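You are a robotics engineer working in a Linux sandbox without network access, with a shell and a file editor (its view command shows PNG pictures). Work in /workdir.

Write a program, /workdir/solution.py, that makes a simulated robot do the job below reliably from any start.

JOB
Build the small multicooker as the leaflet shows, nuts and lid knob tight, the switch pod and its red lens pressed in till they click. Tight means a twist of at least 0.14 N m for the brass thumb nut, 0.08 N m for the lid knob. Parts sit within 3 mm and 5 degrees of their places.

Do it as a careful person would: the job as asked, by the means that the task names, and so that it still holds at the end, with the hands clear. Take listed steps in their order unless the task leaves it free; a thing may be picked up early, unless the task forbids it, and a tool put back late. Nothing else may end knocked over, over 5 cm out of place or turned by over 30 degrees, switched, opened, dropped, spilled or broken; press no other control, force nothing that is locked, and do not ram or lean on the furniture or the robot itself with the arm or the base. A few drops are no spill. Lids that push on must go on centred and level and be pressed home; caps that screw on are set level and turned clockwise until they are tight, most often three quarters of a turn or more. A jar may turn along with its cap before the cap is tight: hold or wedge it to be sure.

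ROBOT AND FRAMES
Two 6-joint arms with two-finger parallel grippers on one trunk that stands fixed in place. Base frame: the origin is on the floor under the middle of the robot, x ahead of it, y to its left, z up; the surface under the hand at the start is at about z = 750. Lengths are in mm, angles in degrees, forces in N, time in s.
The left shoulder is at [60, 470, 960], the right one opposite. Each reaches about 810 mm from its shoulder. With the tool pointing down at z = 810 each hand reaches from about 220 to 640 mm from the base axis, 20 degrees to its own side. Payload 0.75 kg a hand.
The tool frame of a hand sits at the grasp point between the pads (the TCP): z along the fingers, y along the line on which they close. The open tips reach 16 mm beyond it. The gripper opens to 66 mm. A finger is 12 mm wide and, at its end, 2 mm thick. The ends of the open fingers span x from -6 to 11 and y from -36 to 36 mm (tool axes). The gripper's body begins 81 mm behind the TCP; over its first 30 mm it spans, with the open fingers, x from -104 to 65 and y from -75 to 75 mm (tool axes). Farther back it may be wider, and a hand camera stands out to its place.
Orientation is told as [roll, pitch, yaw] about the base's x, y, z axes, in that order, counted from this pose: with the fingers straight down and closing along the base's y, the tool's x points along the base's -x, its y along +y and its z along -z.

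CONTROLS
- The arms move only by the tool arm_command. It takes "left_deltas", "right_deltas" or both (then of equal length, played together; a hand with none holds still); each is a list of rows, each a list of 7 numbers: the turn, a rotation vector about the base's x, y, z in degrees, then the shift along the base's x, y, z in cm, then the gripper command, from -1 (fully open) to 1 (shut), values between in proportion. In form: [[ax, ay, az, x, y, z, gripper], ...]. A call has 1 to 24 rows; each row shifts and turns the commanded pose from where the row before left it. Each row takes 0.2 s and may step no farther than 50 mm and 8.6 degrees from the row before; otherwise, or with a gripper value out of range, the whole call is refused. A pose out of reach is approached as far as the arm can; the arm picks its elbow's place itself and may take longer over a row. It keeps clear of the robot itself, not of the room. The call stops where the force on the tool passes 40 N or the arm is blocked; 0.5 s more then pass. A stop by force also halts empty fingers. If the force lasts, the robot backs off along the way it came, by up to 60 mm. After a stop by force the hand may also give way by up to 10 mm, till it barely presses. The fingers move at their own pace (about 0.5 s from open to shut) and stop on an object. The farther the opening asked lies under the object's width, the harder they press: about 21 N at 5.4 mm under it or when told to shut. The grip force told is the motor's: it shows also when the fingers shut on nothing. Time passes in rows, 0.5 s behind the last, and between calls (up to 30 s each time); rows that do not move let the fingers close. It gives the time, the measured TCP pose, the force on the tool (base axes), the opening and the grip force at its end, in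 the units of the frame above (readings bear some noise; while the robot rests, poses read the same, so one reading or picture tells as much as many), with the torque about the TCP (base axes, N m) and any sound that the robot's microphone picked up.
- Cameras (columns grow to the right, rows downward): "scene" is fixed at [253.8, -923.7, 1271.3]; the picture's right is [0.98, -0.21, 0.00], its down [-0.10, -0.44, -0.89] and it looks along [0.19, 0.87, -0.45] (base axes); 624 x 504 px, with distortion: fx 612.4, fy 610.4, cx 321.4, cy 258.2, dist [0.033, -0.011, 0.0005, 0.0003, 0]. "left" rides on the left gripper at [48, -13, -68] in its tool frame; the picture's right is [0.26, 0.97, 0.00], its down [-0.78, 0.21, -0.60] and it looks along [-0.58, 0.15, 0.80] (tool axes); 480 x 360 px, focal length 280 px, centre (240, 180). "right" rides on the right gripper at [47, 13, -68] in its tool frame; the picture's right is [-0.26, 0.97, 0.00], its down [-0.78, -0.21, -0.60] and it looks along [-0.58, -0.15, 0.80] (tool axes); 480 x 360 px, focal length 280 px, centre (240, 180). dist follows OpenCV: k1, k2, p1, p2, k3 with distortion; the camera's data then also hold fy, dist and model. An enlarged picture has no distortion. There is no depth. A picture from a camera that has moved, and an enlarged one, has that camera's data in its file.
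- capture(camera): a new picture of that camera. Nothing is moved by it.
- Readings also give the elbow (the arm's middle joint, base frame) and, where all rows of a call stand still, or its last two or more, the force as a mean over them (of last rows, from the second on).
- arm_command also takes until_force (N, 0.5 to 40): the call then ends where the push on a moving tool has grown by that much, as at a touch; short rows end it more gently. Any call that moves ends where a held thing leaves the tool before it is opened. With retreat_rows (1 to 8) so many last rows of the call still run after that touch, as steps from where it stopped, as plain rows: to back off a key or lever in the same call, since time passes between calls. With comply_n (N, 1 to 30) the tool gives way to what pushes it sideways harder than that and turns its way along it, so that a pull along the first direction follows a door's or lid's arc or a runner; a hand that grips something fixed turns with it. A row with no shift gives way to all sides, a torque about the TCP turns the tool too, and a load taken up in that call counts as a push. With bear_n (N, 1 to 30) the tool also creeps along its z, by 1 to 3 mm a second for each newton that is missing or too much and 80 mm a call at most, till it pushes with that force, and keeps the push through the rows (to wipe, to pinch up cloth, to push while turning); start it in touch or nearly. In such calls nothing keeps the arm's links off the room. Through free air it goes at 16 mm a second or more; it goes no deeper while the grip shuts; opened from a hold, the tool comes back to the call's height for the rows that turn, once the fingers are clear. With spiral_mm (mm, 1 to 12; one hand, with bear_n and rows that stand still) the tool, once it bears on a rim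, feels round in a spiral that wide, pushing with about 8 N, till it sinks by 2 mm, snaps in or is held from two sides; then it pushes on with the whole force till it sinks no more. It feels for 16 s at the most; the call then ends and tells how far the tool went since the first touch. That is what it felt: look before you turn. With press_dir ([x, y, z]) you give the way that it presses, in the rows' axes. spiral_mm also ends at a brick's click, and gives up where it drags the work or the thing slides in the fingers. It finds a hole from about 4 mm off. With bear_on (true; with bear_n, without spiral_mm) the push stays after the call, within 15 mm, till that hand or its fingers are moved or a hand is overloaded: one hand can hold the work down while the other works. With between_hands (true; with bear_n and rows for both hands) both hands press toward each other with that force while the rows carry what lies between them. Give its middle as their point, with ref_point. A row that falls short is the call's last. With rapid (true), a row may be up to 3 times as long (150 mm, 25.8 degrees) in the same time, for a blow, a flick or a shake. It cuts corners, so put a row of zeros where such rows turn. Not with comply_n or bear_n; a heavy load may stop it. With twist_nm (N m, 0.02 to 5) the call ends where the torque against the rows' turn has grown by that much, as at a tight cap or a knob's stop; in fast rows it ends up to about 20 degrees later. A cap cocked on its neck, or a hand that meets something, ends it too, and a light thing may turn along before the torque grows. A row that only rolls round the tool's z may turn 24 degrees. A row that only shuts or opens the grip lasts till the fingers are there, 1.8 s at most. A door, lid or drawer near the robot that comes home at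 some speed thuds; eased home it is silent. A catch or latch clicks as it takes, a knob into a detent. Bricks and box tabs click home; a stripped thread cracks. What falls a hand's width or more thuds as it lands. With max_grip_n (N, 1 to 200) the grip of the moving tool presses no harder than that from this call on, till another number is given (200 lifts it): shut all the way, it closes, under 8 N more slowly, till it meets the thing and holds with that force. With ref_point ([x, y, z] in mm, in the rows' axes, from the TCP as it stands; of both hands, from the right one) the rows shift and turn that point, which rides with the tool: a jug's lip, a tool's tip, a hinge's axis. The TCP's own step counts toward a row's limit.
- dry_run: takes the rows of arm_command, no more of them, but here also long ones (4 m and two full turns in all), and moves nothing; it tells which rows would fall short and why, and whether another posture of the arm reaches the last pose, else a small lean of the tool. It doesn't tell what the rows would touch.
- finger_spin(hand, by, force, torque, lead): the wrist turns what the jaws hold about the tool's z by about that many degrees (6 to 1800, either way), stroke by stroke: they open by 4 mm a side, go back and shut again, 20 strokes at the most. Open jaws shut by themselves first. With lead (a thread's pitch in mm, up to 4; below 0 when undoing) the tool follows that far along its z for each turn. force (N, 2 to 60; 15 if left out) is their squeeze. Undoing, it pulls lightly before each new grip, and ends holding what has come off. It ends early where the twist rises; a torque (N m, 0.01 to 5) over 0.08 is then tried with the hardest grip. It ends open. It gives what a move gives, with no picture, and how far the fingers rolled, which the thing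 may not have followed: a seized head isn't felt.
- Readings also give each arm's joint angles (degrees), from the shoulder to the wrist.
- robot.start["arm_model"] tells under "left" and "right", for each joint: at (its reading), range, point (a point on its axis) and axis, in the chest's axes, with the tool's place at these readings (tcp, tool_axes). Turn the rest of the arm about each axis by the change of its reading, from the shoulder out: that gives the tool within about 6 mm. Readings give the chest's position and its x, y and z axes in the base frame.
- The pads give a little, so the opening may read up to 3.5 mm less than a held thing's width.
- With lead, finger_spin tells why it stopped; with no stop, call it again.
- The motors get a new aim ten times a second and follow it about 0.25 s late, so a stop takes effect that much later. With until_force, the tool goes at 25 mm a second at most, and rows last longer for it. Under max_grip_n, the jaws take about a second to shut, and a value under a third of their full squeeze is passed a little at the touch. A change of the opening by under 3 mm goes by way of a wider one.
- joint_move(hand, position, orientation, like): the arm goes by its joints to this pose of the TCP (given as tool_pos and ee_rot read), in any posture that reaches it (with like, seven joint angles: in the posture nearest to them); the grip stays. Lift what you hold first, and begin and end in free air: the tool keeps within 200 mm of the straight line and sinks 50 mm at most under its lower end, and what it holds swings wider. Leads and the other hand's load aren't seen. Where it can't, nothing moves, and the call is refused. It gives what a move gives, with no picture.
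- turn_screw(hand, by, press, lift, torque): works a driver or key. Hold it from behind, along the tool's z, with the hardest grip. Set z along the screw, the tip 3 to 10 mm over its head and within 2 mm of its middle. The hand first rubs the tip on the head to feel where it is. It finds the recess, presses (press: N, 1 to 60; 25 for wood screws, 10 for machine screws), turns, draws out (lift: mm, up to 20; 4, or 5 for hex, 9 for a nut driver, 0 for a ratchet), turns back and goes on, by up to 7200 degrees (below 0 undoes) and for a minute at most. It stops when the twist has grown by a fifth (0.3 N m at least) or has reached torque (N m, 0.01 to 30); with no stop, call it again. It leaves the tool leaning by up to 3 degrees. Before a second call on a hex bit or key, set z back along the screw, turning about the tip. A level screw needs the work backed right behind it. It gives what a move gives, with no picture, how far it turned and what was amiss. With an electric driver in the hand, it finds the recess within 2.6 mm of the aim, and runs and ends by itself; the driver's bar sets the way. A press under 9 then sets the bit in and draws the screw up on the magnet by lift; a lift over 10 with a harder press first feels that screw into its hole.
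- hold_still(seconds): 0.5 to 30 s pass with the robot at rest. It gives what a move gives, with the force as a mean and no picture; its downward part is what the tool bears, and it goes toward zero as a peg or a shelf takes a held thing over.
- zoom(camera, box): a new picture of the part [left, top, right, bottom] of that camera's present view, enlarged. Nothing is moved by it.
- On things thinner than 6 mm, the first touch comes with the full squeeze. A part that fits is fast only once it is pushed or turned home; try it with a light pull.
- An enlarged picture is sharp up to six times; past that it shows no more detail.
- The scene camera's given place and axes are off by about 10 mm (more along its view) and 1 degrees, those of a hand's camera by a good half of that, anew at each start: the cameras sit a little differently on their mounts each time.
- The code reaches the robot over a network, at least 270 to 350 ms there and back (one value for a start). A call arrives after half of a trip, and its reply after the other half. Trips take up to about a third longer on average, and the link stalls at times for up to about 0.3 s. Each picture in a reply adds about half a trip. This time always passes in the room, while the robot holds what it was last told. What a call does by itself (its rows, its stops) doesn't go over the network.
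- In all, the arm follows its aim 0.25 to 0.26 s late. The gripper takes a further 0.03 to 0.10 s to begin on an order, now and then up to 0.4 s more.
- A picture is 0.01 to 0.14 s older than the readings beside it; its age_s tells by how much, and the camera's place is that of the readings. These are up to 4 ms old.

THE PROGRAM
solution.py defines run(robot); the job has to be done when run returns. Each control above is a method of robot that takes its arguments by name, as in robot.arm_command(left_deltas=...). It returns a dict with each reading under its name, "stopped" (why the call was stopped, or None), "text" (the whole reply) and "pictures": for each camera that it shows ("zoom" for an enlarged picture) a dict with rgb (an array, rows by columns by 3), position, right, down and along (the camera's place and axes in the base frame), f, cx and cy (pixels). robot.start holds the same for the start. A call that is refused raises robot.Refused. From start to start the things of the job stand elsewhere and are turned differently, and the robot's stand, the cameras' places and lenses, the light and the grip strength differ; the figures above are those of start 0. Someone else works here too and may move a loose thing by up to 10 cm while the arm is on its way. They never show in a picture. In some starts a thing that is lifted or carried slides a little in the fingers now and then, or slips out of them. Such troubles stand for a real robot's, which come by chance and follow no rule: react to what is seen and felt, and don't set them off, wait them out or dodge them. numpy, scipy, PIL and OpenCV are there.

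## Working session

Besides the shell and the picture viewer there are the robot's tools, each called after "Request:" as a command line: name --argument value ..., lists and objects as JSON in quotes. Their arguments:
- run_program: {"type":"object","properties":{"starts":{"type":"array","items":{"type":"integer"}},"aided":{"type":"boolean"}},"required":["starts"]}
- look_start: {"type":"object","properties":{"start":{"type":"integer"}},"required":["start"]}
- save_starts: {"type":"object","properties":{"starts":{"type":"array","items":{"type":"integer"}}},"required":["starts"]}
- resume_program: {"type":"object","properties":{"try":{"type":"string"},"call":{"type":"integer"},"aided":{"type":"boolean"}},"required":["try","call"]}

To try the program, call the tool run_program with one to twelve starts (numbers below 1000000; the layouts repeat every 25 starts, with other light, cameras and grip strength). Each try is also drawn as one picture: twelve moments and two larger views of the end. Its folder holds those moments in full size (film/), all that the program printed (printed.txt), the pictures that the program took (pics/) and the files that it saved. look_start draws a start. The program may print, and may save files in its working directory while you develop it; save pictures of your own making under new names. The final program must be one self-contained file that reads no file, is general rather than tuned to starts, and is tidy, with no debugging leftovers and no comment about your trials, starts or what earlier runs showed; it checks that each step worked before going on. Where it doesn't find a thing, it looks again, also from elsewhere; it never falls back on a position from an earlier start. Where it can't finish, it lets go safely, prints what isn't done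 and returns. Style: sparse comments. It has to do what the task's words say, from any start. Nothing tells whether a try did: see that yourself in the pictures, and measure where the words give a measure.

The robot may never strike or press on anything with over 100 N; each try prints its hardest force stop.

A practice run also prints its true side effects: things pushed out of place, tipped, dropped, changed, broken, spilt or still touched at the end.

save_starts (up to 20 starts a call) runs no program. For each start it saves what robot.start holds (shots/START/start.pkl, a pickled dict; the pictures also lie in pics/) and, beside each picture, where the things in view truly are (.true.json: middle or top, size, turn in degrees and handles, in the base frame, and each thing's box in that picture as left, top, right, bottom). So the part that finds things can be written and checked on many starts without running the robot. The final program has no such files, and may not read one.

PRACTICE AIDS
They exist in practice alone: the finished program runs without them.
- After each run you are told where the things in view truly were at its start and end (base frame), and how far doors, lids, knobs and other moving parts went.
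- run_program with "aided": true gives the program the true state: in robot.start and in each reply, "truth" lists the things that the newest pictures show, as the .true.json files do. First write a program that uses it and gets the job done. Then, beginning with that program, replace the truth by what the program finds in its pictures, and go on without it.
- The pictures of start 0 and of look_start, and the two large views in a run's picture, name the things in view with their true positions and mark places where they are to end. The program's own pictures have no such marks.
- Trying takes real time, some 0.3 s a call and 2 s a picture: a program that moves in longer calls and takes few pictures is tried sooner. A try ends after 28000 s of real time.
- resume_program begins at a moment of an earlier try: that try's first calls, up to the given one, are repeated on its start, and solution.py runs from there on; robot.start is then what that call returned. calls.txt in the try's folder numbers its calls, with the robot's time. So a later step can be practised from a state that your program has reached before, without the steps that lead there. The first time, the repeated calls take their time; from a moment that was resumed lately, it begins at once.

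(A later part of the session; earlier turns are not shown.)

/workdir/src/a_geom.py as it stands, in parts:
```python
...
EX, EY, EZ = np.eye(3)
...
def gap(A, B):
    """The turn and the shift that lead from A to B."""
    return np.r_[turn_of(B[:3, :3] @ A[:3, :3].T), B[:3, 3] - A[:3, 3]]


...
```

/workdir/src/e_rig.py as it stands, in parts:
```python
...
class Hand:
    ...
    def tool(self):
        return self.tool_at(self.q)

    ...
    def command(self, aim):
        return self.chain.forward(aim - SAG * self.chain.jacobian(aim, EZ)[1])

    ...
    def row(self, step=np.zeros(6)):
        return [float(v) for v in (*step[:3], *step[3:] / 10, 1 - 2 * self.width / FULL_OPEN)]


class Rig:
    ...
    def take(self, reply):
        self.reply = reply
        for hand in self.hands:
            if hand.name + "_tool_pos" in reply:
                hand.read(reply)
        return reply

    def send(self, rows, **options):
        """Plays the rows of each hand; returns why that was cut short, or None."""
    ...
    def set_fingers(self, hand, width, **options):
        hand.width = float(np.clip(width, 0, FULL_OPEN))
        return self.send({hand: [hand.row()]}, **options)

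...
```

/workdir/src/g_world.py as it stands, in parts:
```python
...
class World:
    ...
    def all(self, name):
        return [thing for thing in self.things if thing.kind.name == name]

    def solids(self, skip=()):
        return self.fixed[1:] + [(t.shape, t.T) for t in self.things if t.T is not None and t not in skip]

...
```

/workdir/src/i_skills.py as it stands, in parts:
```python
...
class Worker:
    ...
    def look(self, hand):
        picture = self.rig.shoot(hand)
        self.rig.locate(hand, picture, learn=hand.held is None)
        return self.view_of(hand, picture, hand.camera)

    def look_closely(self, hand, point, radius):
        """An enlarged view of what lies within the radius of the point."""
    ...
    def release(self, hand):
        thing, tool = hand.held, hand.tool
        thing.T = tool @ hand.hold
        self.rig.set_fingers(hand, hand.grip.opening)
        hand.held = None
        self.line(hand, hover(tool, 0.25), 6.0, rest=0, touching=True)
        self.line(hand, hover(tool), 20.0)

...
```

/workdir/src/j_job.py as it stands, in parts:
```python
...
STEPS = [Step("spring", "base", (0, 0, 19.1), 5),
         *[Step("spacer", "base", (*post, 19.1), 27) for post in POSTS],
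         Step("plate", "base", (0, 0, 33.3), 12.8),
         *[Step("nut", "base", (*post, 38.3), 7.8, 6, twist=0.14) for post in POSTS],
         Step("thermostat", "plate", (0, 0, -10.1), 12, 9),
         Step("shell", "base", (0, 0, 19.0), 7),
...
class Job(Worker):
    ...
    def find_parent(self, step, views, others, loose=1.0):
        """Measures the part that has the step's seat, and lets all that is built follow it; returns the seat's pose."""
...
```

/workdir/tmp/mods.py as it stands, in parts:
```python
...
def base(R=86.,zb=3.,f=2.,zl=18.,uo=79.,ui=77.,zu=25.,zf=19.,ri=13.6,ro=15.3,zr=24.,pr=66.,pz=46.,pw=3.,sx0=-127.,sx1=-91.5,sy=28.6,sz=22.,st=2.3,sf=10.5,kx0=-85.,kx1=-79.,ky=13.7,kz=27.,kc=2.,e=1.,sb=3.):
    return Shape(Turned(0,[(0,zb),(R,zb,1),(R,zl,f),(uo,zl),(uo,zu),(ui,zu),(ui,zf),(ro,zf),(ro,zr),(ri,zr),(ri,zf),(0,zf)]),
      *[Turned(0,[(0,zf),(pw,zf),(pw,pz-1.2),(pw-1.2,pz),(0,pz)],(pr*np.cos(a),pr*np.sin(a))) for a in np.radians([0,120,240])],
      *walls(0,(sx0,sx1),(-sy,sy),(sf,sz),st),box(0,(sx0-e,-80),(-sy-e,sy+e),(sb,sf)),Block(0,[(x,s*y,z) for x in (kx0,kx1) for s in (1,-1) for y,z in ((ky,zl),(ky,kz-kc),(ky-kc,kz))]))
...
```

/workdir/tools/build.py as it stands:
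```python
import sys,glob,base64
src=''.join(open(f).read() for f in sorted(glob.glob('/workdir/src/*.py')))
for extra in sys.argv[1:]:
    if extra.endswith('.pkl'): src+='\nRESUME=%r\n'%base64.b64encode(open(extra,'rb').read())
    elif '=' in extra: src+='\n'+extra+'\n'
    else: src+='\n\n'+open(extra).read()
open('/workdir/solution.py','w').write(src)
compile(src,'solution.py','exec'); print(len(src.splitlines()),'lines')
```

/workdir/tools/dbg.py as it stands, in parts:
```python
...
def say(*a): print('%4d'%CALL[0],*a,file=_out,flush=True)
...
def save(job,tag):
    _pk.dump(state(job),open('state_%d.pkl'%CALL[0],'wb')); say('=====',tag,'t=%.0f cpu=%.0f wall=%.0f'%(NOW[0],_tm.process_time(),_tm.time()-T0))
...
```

```bash
cd /workdir && cat runs/018_start0/trace.txt | grep -v "search\|parent"
```

```text
 168 stroke 0 90.0 q6 -54 H 5.0 [-1.2 -1.6 -0.6] F [-2.6  2.1  7.3] M [-0.05, 0.1, 0.04] 18.5
 169 stroke 0 180.0 q6 -144 H 4.7 [-2.3 -0.5 -1. ] F [ 3.2 -3.8  2.8] M [0.11, 0.15, 0.07] 18.5
 172 NUT 0.52 [ 0.8 -1.6  0.   0.4 -1.2  6.8] base [-0.   0.   0.1  1.2  0.5  0. ]
 176 NUT 0.62 [-0.3  0.8 -0.  -0.5 -0.8  1.7] base [-0.   0.   0.7  0.1 -1.3  0. ]
 178   settle [0.4 1.2 1.1] 2
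 180 stroke 1 90.0 q6 60 H 2.1 [ 0.3 -0.2 -0.4] F [-1.7  2.1  6. ] M [-0.01, -0.03, 0.05] 18.4
 181 stroke 1 180.0 q6 -30 H 1.9 [ 0.2 -0.4 -0.6] F [-2.   1.6  6.3] M [-0.01, 0.12, 0.07] 18.4
 182 stroke 1 270.0 q6 -120 H 1.4 [ 0.2 -0.5 -1. ] F [-8.8  8.2  2.7] M [-0.04, -0.04, 0.06] 18.4
 183 stroke 1 300.0 q6 -150 H 1.3 [ 0.2 -0.3 -1.1] F [-1.4  1.6  6.2] M [0.04, 0.09, 0.07] 18.4
 186 NUT 0.64 [ 0.1 -1.   0.  -0.4 -0.2  6.2] base [ 0.  -0.  -0.9 -0.3  0.2  0. ]
 190 NUT 0.66 [ 1.   0.9 -0.   0.1 -0.2  3.8] base [ 0.   0.  -0.1  0.  -0.1  0. ]
 193   settle [-0.5  0.3  0. ] 3
 195 stroke 2 90.0 q6 60 H 4.3 [ 0.2 -0.  -0.5] F [ 3.7 -3.2 -2.3] M [-0.03, -0.01, 0.05] 18.7
 196 stroke 2 180.0 q6 -30 H 5.1 [-0.5 -0.4  0.3] F [-6.6  4.6 -3.6] M [-0.01, -0.01, 0.09] 18.6
 197 stroke 2 270.0 q6 -120 H 3.9 [-0.8 -1.  -0.8] F [-8.2  6.4  3.9] M [-0.06, 0.07, 0.04] 18.4
 198 stroke 2 292.5 q6 -143 H 3.8 [-0.9 -0.5 -1. ] F [-10.2   8.1   4.9] M [-0.12, -0.02, 0.1] 18.4
 201 NUT 0.55 [ 0.7  1.7 -0.  -0.  -1.2  7.9] base [-0.   0.   0.2 -0.3  0.9  0. ]
 205 NUT 0.66 [-1.6 -0.9 -0.   0.3 -0.   2.6] base [ 0.   0.  -0.4  0.8 -0.7  0. ]
 207   settle [0.6 0.4 1.1] 2
 209 stroke 3 90.0 q6 60 H 3.1 [ 0.3 -0.3 -0.4] F [ 5.2 -4.   1.7] M [0.09, 0.19, 0.07] 18.3
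 210 stroke 3 180.0 q6 -30 H 2.6 [ 0.3 -0.6 -0.9] F [ 1.4 -3.  10.1] M [-0.03, 0.14, 0.08] 18.3
 211 stroke 3 270.0 q6 -120 H 2.2 [ 0.1 -0.7 -1.2] F [-0.6  0.6  8.1] M [0.12, 0.15, 0.04] 18.3
 212 stroke 3 300.0 q6 -150 H 1.9 [ 0.1 -0.7 -1.5] F [-0.1  2.2  8.5] M [0.05, 0.06, 0.09] 18.3
 215 NUT 0.63 [ 0.5 -2.7  0.   0.1 -1.1  4.6] base [-0.  -0.   0.5  0.4  0.2  0. ]
 219 NUT 0.67 [-0.6 -1.3  0.   0.1 -0.1  1.5] base [-0.   0.   0.4  0.6 -1.   0. ]
 222   settle [ 0.9 -0.1  0.3] 3
 224 stroke 4 90.0 q6 60 H 2.2 [ 0.2  0.1 -0.5] F [-1.7 -0.6  6.7] M [-0.02, 0.08, 0.07] 18.9
 225 stroke 4 180.0 q6 -30 H 0.5 [ 0.4 -0.6 -2.2] F [-1.1 -0.4  5.3] M [-0.11, 0.13, 0.11] 18.4
 226 stroke 4 270.0 q6 -120 H 0.1 [-0.2 -0.3 -2.6] F [-4.2  4.3  6.9] M [0.14, 0.07, 0.07] 18.4
 227 stroke 4 292.5 q6 -143 H -0.1 [-0.1 -0.3 -2.8] F [-3.7  3.5  6.7] M [0.15, 0.13, 0.05] 18.4
 230 NUT 0.62 [ 1.1 -1.3  0.   0.1 -0.7  3.5] base [ 0.   0.  -0.6  0.1  1.2  0. ]
 234 NUT 0.62 [-1.6 -1.1  0.   0.2 -0.3  1.1] base [ 0.  -0.  -0.2  0.1 -0.7  0. ]
 236   settle [ 0.4 -0.1  0.2] 2
 238 stroke 5 90.0 q6 60 H 1.1 [-0.4  0.4 -0.5] F [ 2.7 -5.3  0.9] M [-0.02, 0.08, 0.1] 18.1
 239 stroke 5 180.0 q6 -31 H 0.7 [-0.   0.6 -0.9] F [ 2.6 -2.8  0.9] M [0.0, -0.07, 0.05] 18.2
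 240 stroke 5 270.0 q6 -121 H 0.2 [ 0.5  0.4 -1.4] F [-2.1  0.4  4.5] M [0.15, 0.21, 0.05] 18.3
 241 stroke 5 292.5 q6 -143 H 0.1 [ 0.5  0.2 -1.6] F [-7.1  6.7  3.2] M [-0.02, -0.05, 0.07] 18.3
 244 NUT 0.64 [ 1.1 -1.6  0.  -0.  -0.9  2.4] base [-0.  -0.   0.3  0.2  0.9  0. ]
 248 NUT 0.65 [-1.7 -0.5  0.   0.  -0.4  0.9] base [ 0.  -0.  -0.2 -0.6 -0.6  0. ]
 249   settle [ 0.1 -1.   0.8] 1
 251 stroke 6 90.0 q6 60 H 0.5 [ 0.7 -0.5 -0.4] F [ 2.5 -2.7 -0.2] M [0.08, 0.03, 0.05] 18.2
 252 stroke 6 180.0 q6 -30 H 0.5 [ 0.4 -1.2 -0.4] F [-4.8  2.7 -4. ] M [-0.06, -0.06, 0.08] 18.4
 253 stroke 6 270.0 q6 -120 H -0.3 [ 0.2 -0.7 -1.3] F [-6.8  4.6  3.3] M [0.03, -0.05, 0.04] 18.4
 254 stroke 6 300.0 q6 -150 H -0.6 [ 0.1 -0.7 -1.5] F [-8.1  6.3  4.3] M [0.07, -0.07, 0.03] 18.3
 257 NUT 0.32 [-2.4 -2.1 -0.   0.3 -0.9  3.5] base [-0.   0.   0.7  1.3  0.8  0. ]
 261 NUT 0.60 [-1.6 -1.2  0.   0.5  0.7  1.2] base [ 0.   0.  -2.3 -0.9 -0.9  0. ]
 262   settle [ 0.7  0.4 -1. ] 1
 265   touch [ 0.   0.3  0.  -0.9 -0.3 -2.4] F [ 0.4 -0.8 -2.7]
 267 ===== end t=553 cpu=12 wall=513
```

```bash
cd /workdir && cat > tmp/e1.py <<'E'
def main(job):
    step=STEPS[job.done]; base=job.world.all('base')[0]; hand=job.hands[0]; rig=job.rig; nut=hand.held; side=hand.chain.side
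    def H(): return (hand.tool@hand.hold)[:3,3]-(base.T@step.seat)[:3,3]
    def roll(to,pace,width,**o):
        hand.width=width; by=to-side*hand.aim[5]; n=int(abs(by)/pace)+1; z=hand.command(hand.aim)[:3,2]
        st=rig.send({hand:[hand.row()]+[hand.row(np.r_[z*by/n,0,0,0])]*n},**o)
        if not st: hand.aim=np.r_[hand.aim[:5],side*to]
        say('roll',to,'q6 %.0f'%hand.q[5],H(),'F',hand.force,'M',rig.reply['left_wrist_torque'],hand.opening,rig.reply['left_grasp_force'],NOW[0]); return st
    def centre():
        step=gap(hand.command(hand.aim),hand.command(hand.q)); hand.aim=hand.q; rig.send({hand:[hand.row(step)]})
    def fit():
        b0=base.T; v=[job.look_closely(hand,(base.T@step.seat)[:3,3]+10*EZ,28),job.look(hand)]; job.find_parent(step,v,job.world.solids(),2.); say('BASE',gap(b0,base.T))
    roll(160,23,0); centre()
    for stroke in range(10):
        roll(-160,23,29)
        if roll(160,23,16.5,twist_nm=.08): break
    rig.set_fingers(hand,29); fit(); roll(-100,23,29); save(job,'near')
    for tq in (.1,.2,.3):
        for k in range(3):
            st=roll(side*hand.q[5]+40,3,0,twist_nm=tq)
            if st: break
        r=rig.take(rig.robot.hold_still(seconds=1)); say('M',r['left_wrist_torque']); fit()
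    job.release(hand); job.look(hand)
E
python tools/build.py tools/dbg.py runs/017_start0/state_167.pkl tmp/e1.py
```

```text
2173 lines
```

Request:
resume_program --try "017_start0" --call 167

```text
start 0: the program ran to its end; ended at 484 s after 48 calls; force stops 0; side effects: none; picture: runs/019_start0/film.png
truly, at the start (base frame, mm): ceramic spacer middle [336.0, 174.0, 769.0], turned -58.0 degrees; ceramic spacer middle [300.0, 142.0, 769.0], turned -96.0 degrees; ceramic spacer middle [590.0, 161.0, 769.0], turned 115.0 degrees; coil spring middle [495.0, 175.0, 770.0], turned 6.0 degrees; heating plate middle [348.0, 380.0, 769.0], turned -90.0 degrees; round thermostat middle [387.0, 153.0, 774.0], turned 61.0 degrees; cooker shell middle [535.0, 332.0, 806.0], turned -90.0 degrees; small black pot middle [557.0, -160.0, 800.0], turned -166.0 degrees; steel lid middle [337.0, -390.0, 782.0], turned -115.0 degrees; drip cup middle [594.0, -439.0, 768.0], turned -92.0 degrees; paddle holder middle [613.0, -385.0, 785.0], turned -19.0 degrees; rice paddle middle [593.0, 29.0, 829.0], turned -90.0 degrees; brass thumb nut middle [430.0, -95.0, 771.0], turned 12.0 degrees; brass thumb nut middle [288.0, 22.0, 771.0], turned -64.0 degrees; brass thumb nut middle [406.0, -258.0, 771.0], turned 176.0 degrees; switch pod middle [596.0, -304.0, 785.0], turned -12.0 degrees
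truly, at the end (base frame, mm): ceramic spacer middle [473.0, 101.0, 789.0], turned 156.0 degrees; coil spring middle [409.0, 88.0, 790.0], turned 106.0 degrees; heating plate middle [404.0, 75.0, 803.0], turned 162.0 degrees; round thermostat middle [442.0, 450.0, 774.0], turned 137.0 degrees; cooker shell middle [535.0, 332.0, 806.0], turned -90.0 degrees; small black pot middle [557.0, -160.0, 800.0], turned -166.0 degrees; steel lid middle [337.0, -390.0, 782.0], turned -115.0 degrees; drip cup middle [594.0, -439.0, 768.0], turned -92.0 degrees; paddle holder middle [613.0, -385.0, 785.0], turned -19.0 degrees; rice paddle middle [593.0, 29.0, 829.0], turned -90.0 degrees; brass thumb nut middle [430.0, -95.0, 771.0], turned 12.0 degrees; brass thumb nut middle [473.0, 101.0, 811.0], turned -159.0 degrees; brass thumb nut middle [406.0, -258.0, 771.0], turned 176.0 degrees; switch pod middle [596.0, -304.0, 785.0], turned -12.0 degrees; pilot lens middle [246.0, 46.0, 760.0], turned 139.0 degrees; lid knob middle [290.0, -157.0, 774.0], turned 53.0 degrees
done 5 calls 215 t=483 cpu=4 wall=245
```

```bash
cd /workdir && cat runs/019_start0/trace.txt | grep -v "search\|parent"
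```

```text
 168 roll 160 q6 -159 [-1.4  0.1  4.7] F [-1.4  1.7  7.9] M [0.05, 0.06, 0.07] 18.4 20.8 333.3
 170 roll -160 q6 159 [-1.6  0.5  4.8] F [-2.1  1.8 -1.1] M [0.05, -0.04, 0.0] 29.5 0.1 339.2
 171 roll 160 q6 -160 [-1.4  0.9  5.4] F [-1.7 -0.3 -0.6] M [0.04, 0.07, 0.06] 18.6 10.4 343.8
 172 roll -160 q6 160 [-1.7  1.2  3.3] F [-1.7  1.4 -1.8] M [-0.07, 0.02, -0.05] 28.9 0.0 348.0
 173 roll 160 q6 -159 [-1.8  1.5  4.6] F [-2.2  2.6  0.6] M [0.03, 0.05, 0.04] 19.0 9.4 352.7
 174 roll -160 q6 159 [0.1 0.4 6.7] F [-1.9  1.8 -0.7] M [-0.02, -0.01, -0.02] 29.0 0.0 356.9
 175 roll 160 q6 -159 [0.6 1.4 6.2] F [-4.1  4.1  0.3] M [-0.04, -0.1, 0.05] 18.8 10.3 361.7
 176 roll -160 q6 159 [0.3 1.1 5.9] F [-1.3  0.4 -1.4] M [-0.05, -0.03, -0.05] 29.4 0.1 366.7
 177 roll 160 q6 -160 [0.1 2.3 6.1] F [-1.5  2.5  0.2] M [0.04, 0.03, 0.08] 18.8 8.9 373.9
 178 roll -160 q6 159 [1.5 0.7 6.7] F [-0.5 -0.5 -0.5] M [-0.05, -0.03, -0.03] 28.8 0.1 377.9
 179 roll 160 q6 -159 [1.2 1.9 5.8] F [-2.2  2.4  0.1] M [-0.05, -0.01, 0.04] 18.7 8.3 383.0
 180 roll -160 q6 159 [0.6 1.9 8.9] F [-4.7  5.1  0.1] M [-0.01, -0.02, 0.02] 28.6 0.1 387.0
 181 roll 160 q6 -159 [0.9 0.3 6.7] F [-1.1  1.  -0.1] M [-0.04, -0.02, 0.03] 16.6 0.0 391.2
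 182 roll -160 q6 159 [-0.2  0.9  8.3] F [-5.   4.9 -0.9] M [-0.05, -0.02, 0.0] 28.6 0.2 395.4
 183 roll 160 q6 -159 [-0.5  0.8  8.1] F [-5.2  3.5 -0.7] M [-0.04, -0.01, 0.06] 16.7 0.0 399.5
 184 roll -160 q6 159 [-0.1  0.9  8.7] F [-5.4  4.7 -0.9] M [-0.06, -0.03, -0.03] 28.8 0.1 404.1
 185 roll 160 q6 -160 [ 0.8 -0.1  9. ] F [-0.7  0.5  0. ] M [0.05, 0.04, -0.01] 16.7 0.1 408.2
 186 roll -160 q6 160 [-0.   0.6  9. ] F [-3.6  3.   0. ] M [0.03, -0.01, -0.02] 28.7 0.1 412.4
 187 roll 160 q6 -159 [0.3 0.3 9. ] F [-5.1  4.9 -0.5] M [-0.03, -0.05, 0.01] 16.7 0.1 416.5
 188 roll -160 q6 159 [-1.4  0.4  7.3] F [-3.4  2.5 -1.6] M [-0.01, 0.0, -0.02] 28.4 0.0 421.8
 189 roll 160 q6 -159 [-0.3  0.7  8.4] F [-4.6  3.2 -0.3] M [-0.07, -0.02, 0.03] 16.5 0.1 425.9
 192 BASE [-0.   0.   0.5  1.7  0.7  0. ]
 193 roll -100 q6 99 [-0.7 -0.6  7.9] F [-4.4  4.  -0.5] M [-0.05, -0.05, -0.02] 28.7 0.0 432.5
 193 ===== near t=432 cpu=3 wall=190
 194 roll -59.40254985868479 q6 60 [ 0.6 -1.9  7. ] F [ 5.4 -4.4  1.1] M [0.05, 0.04, 0.02] 0.0 16.4 437.1
 195 roll -19.912195607060227 q6 20 [ 0.4 -1.8  6.9] F [ 2.5 -1.3  0.4] M [0.06, 0.04, 0.06] 0.0 16.2 440.9
 196 roll 19.887855114646555 q6 -20 [-1.8 -1.6  8.2] F [-5.3  3.5 -0.8] M [0.0, -0.04, 0.06] 0.0 16.7 444.9
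 197 M [-0.03, -0.05, 0.02]
 199 BASE [-0.  -0.   0.5  1.  -0.7  0. ]
 200 roll 59.69839397810367 q6 -59 [-1.  -2.7  8.7] F [ 1.  -0.1  0.2] M [-0.02, -0.03, 0.04] 0.0 16.7 452.2
 201 roll 99.37000204844267 q6 -99 [-1.8 -1.6  9.2] F [-0.3 -0.5 -0.5] M [0.01, 0.08, 0.05] 0.0 16.5 456.2
 202 roll 139.09167289330006 q6 -139 [-1.8 -1.5  9.5] F [-4.   2.9 -0.8] M [-0.04, -0.01, 0.09] 0.0 16.4 460.4
 203 M [-0.02, -0.06, 0.04]
 205 BASE [ 0.   0.  -0.2  0.2  0.8  0. ]
 206 roll 178.74287681161684 q6 -175 [-0.2 -1.6 10. ] F [0.3 0.  0.3] M [0.04, 0.02, 0.04] 0.0 16.8 467.6
 207 roll 215.17489952732595 q6 -175 [ -9.5 -11.9   7.4] F [ 4.3 -4.1 -1. ] M [0.04, 0.06, -0.02] 0.0 16.1 471.3
 208 roll 215.38266839355123 q6 -175 [-10.  -11.6   6.8] F [ 4.7 -3.6  0.1] M [0.03, 0.07, -0.05] 0.0 15.8 472.6
 209 M [0.05, 0.02, -0.03]
 211 BASE [-0.  -0.   0.  -0.5  0.3  0. ]
 213   touch [ 0.6 -3.7 38.1  7.5  5.8 16.2] F [-6.6  6.4  0.1]
 215 ===== end t=483 cpu=4 wall=245
```

```bash
cd /workdir && wc -l src/*.py && ls tools tmp | head -80
```

```text
   145 src/a_geom.py
   201 src/b_calib.py
   190 src/c_solids.py
   169 src/d_view.py
   162 src/e_rig.py
   199 src/f_parts.py
   253 src/g_world.py
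   271 src/h_plan.py
   229 src/i_skills.py
   233 src/j_job.py
  2052 total
tmp:
a.py
b.py
base.pkl
c.py
chk.py
col.pkl
d.py
e.py
e1.py
f.py
ff.py
fits.pkl
fr.py
fr2.py
fr3.py
g.py
j.py
j2.py
j3.py
j4.py
j_015_start0.pkl
j_015_start2.pkl
j_015_start4.pkl
l10.py
l6.pkl
l9.py
m.png
m1.png
m1.png.pkl
m2.png
m2.png.pkl
m3.png
m_nut.png
m_spacer.png
m_spring.png
m_thermostat.png
matloc.py
mods.py
o1.txt
o2.txt
p.py
q.py
r.py
sv0.pkl
sv1.pkl
sv10.pkl
sv11.pkl
sv2.pkl
sv3.pkl
sv4.pkl
sv5.pkl
sv6.pkl
sv7.pkl
sv8.pkl
sv9.pkl
t.py
t2.py
w0.pkl
w1.pkl
w10.pkl
w11.pkl
w2.pkl
w3.pkl
w4.pkl
w5.pkl
w6.pkl
w7.pkl
w8.pkl
w9.pkl
x1all.py

tools:
base0.py
build.py
dbg.py
dev.py
draw.py
ed.py
kin.py
```

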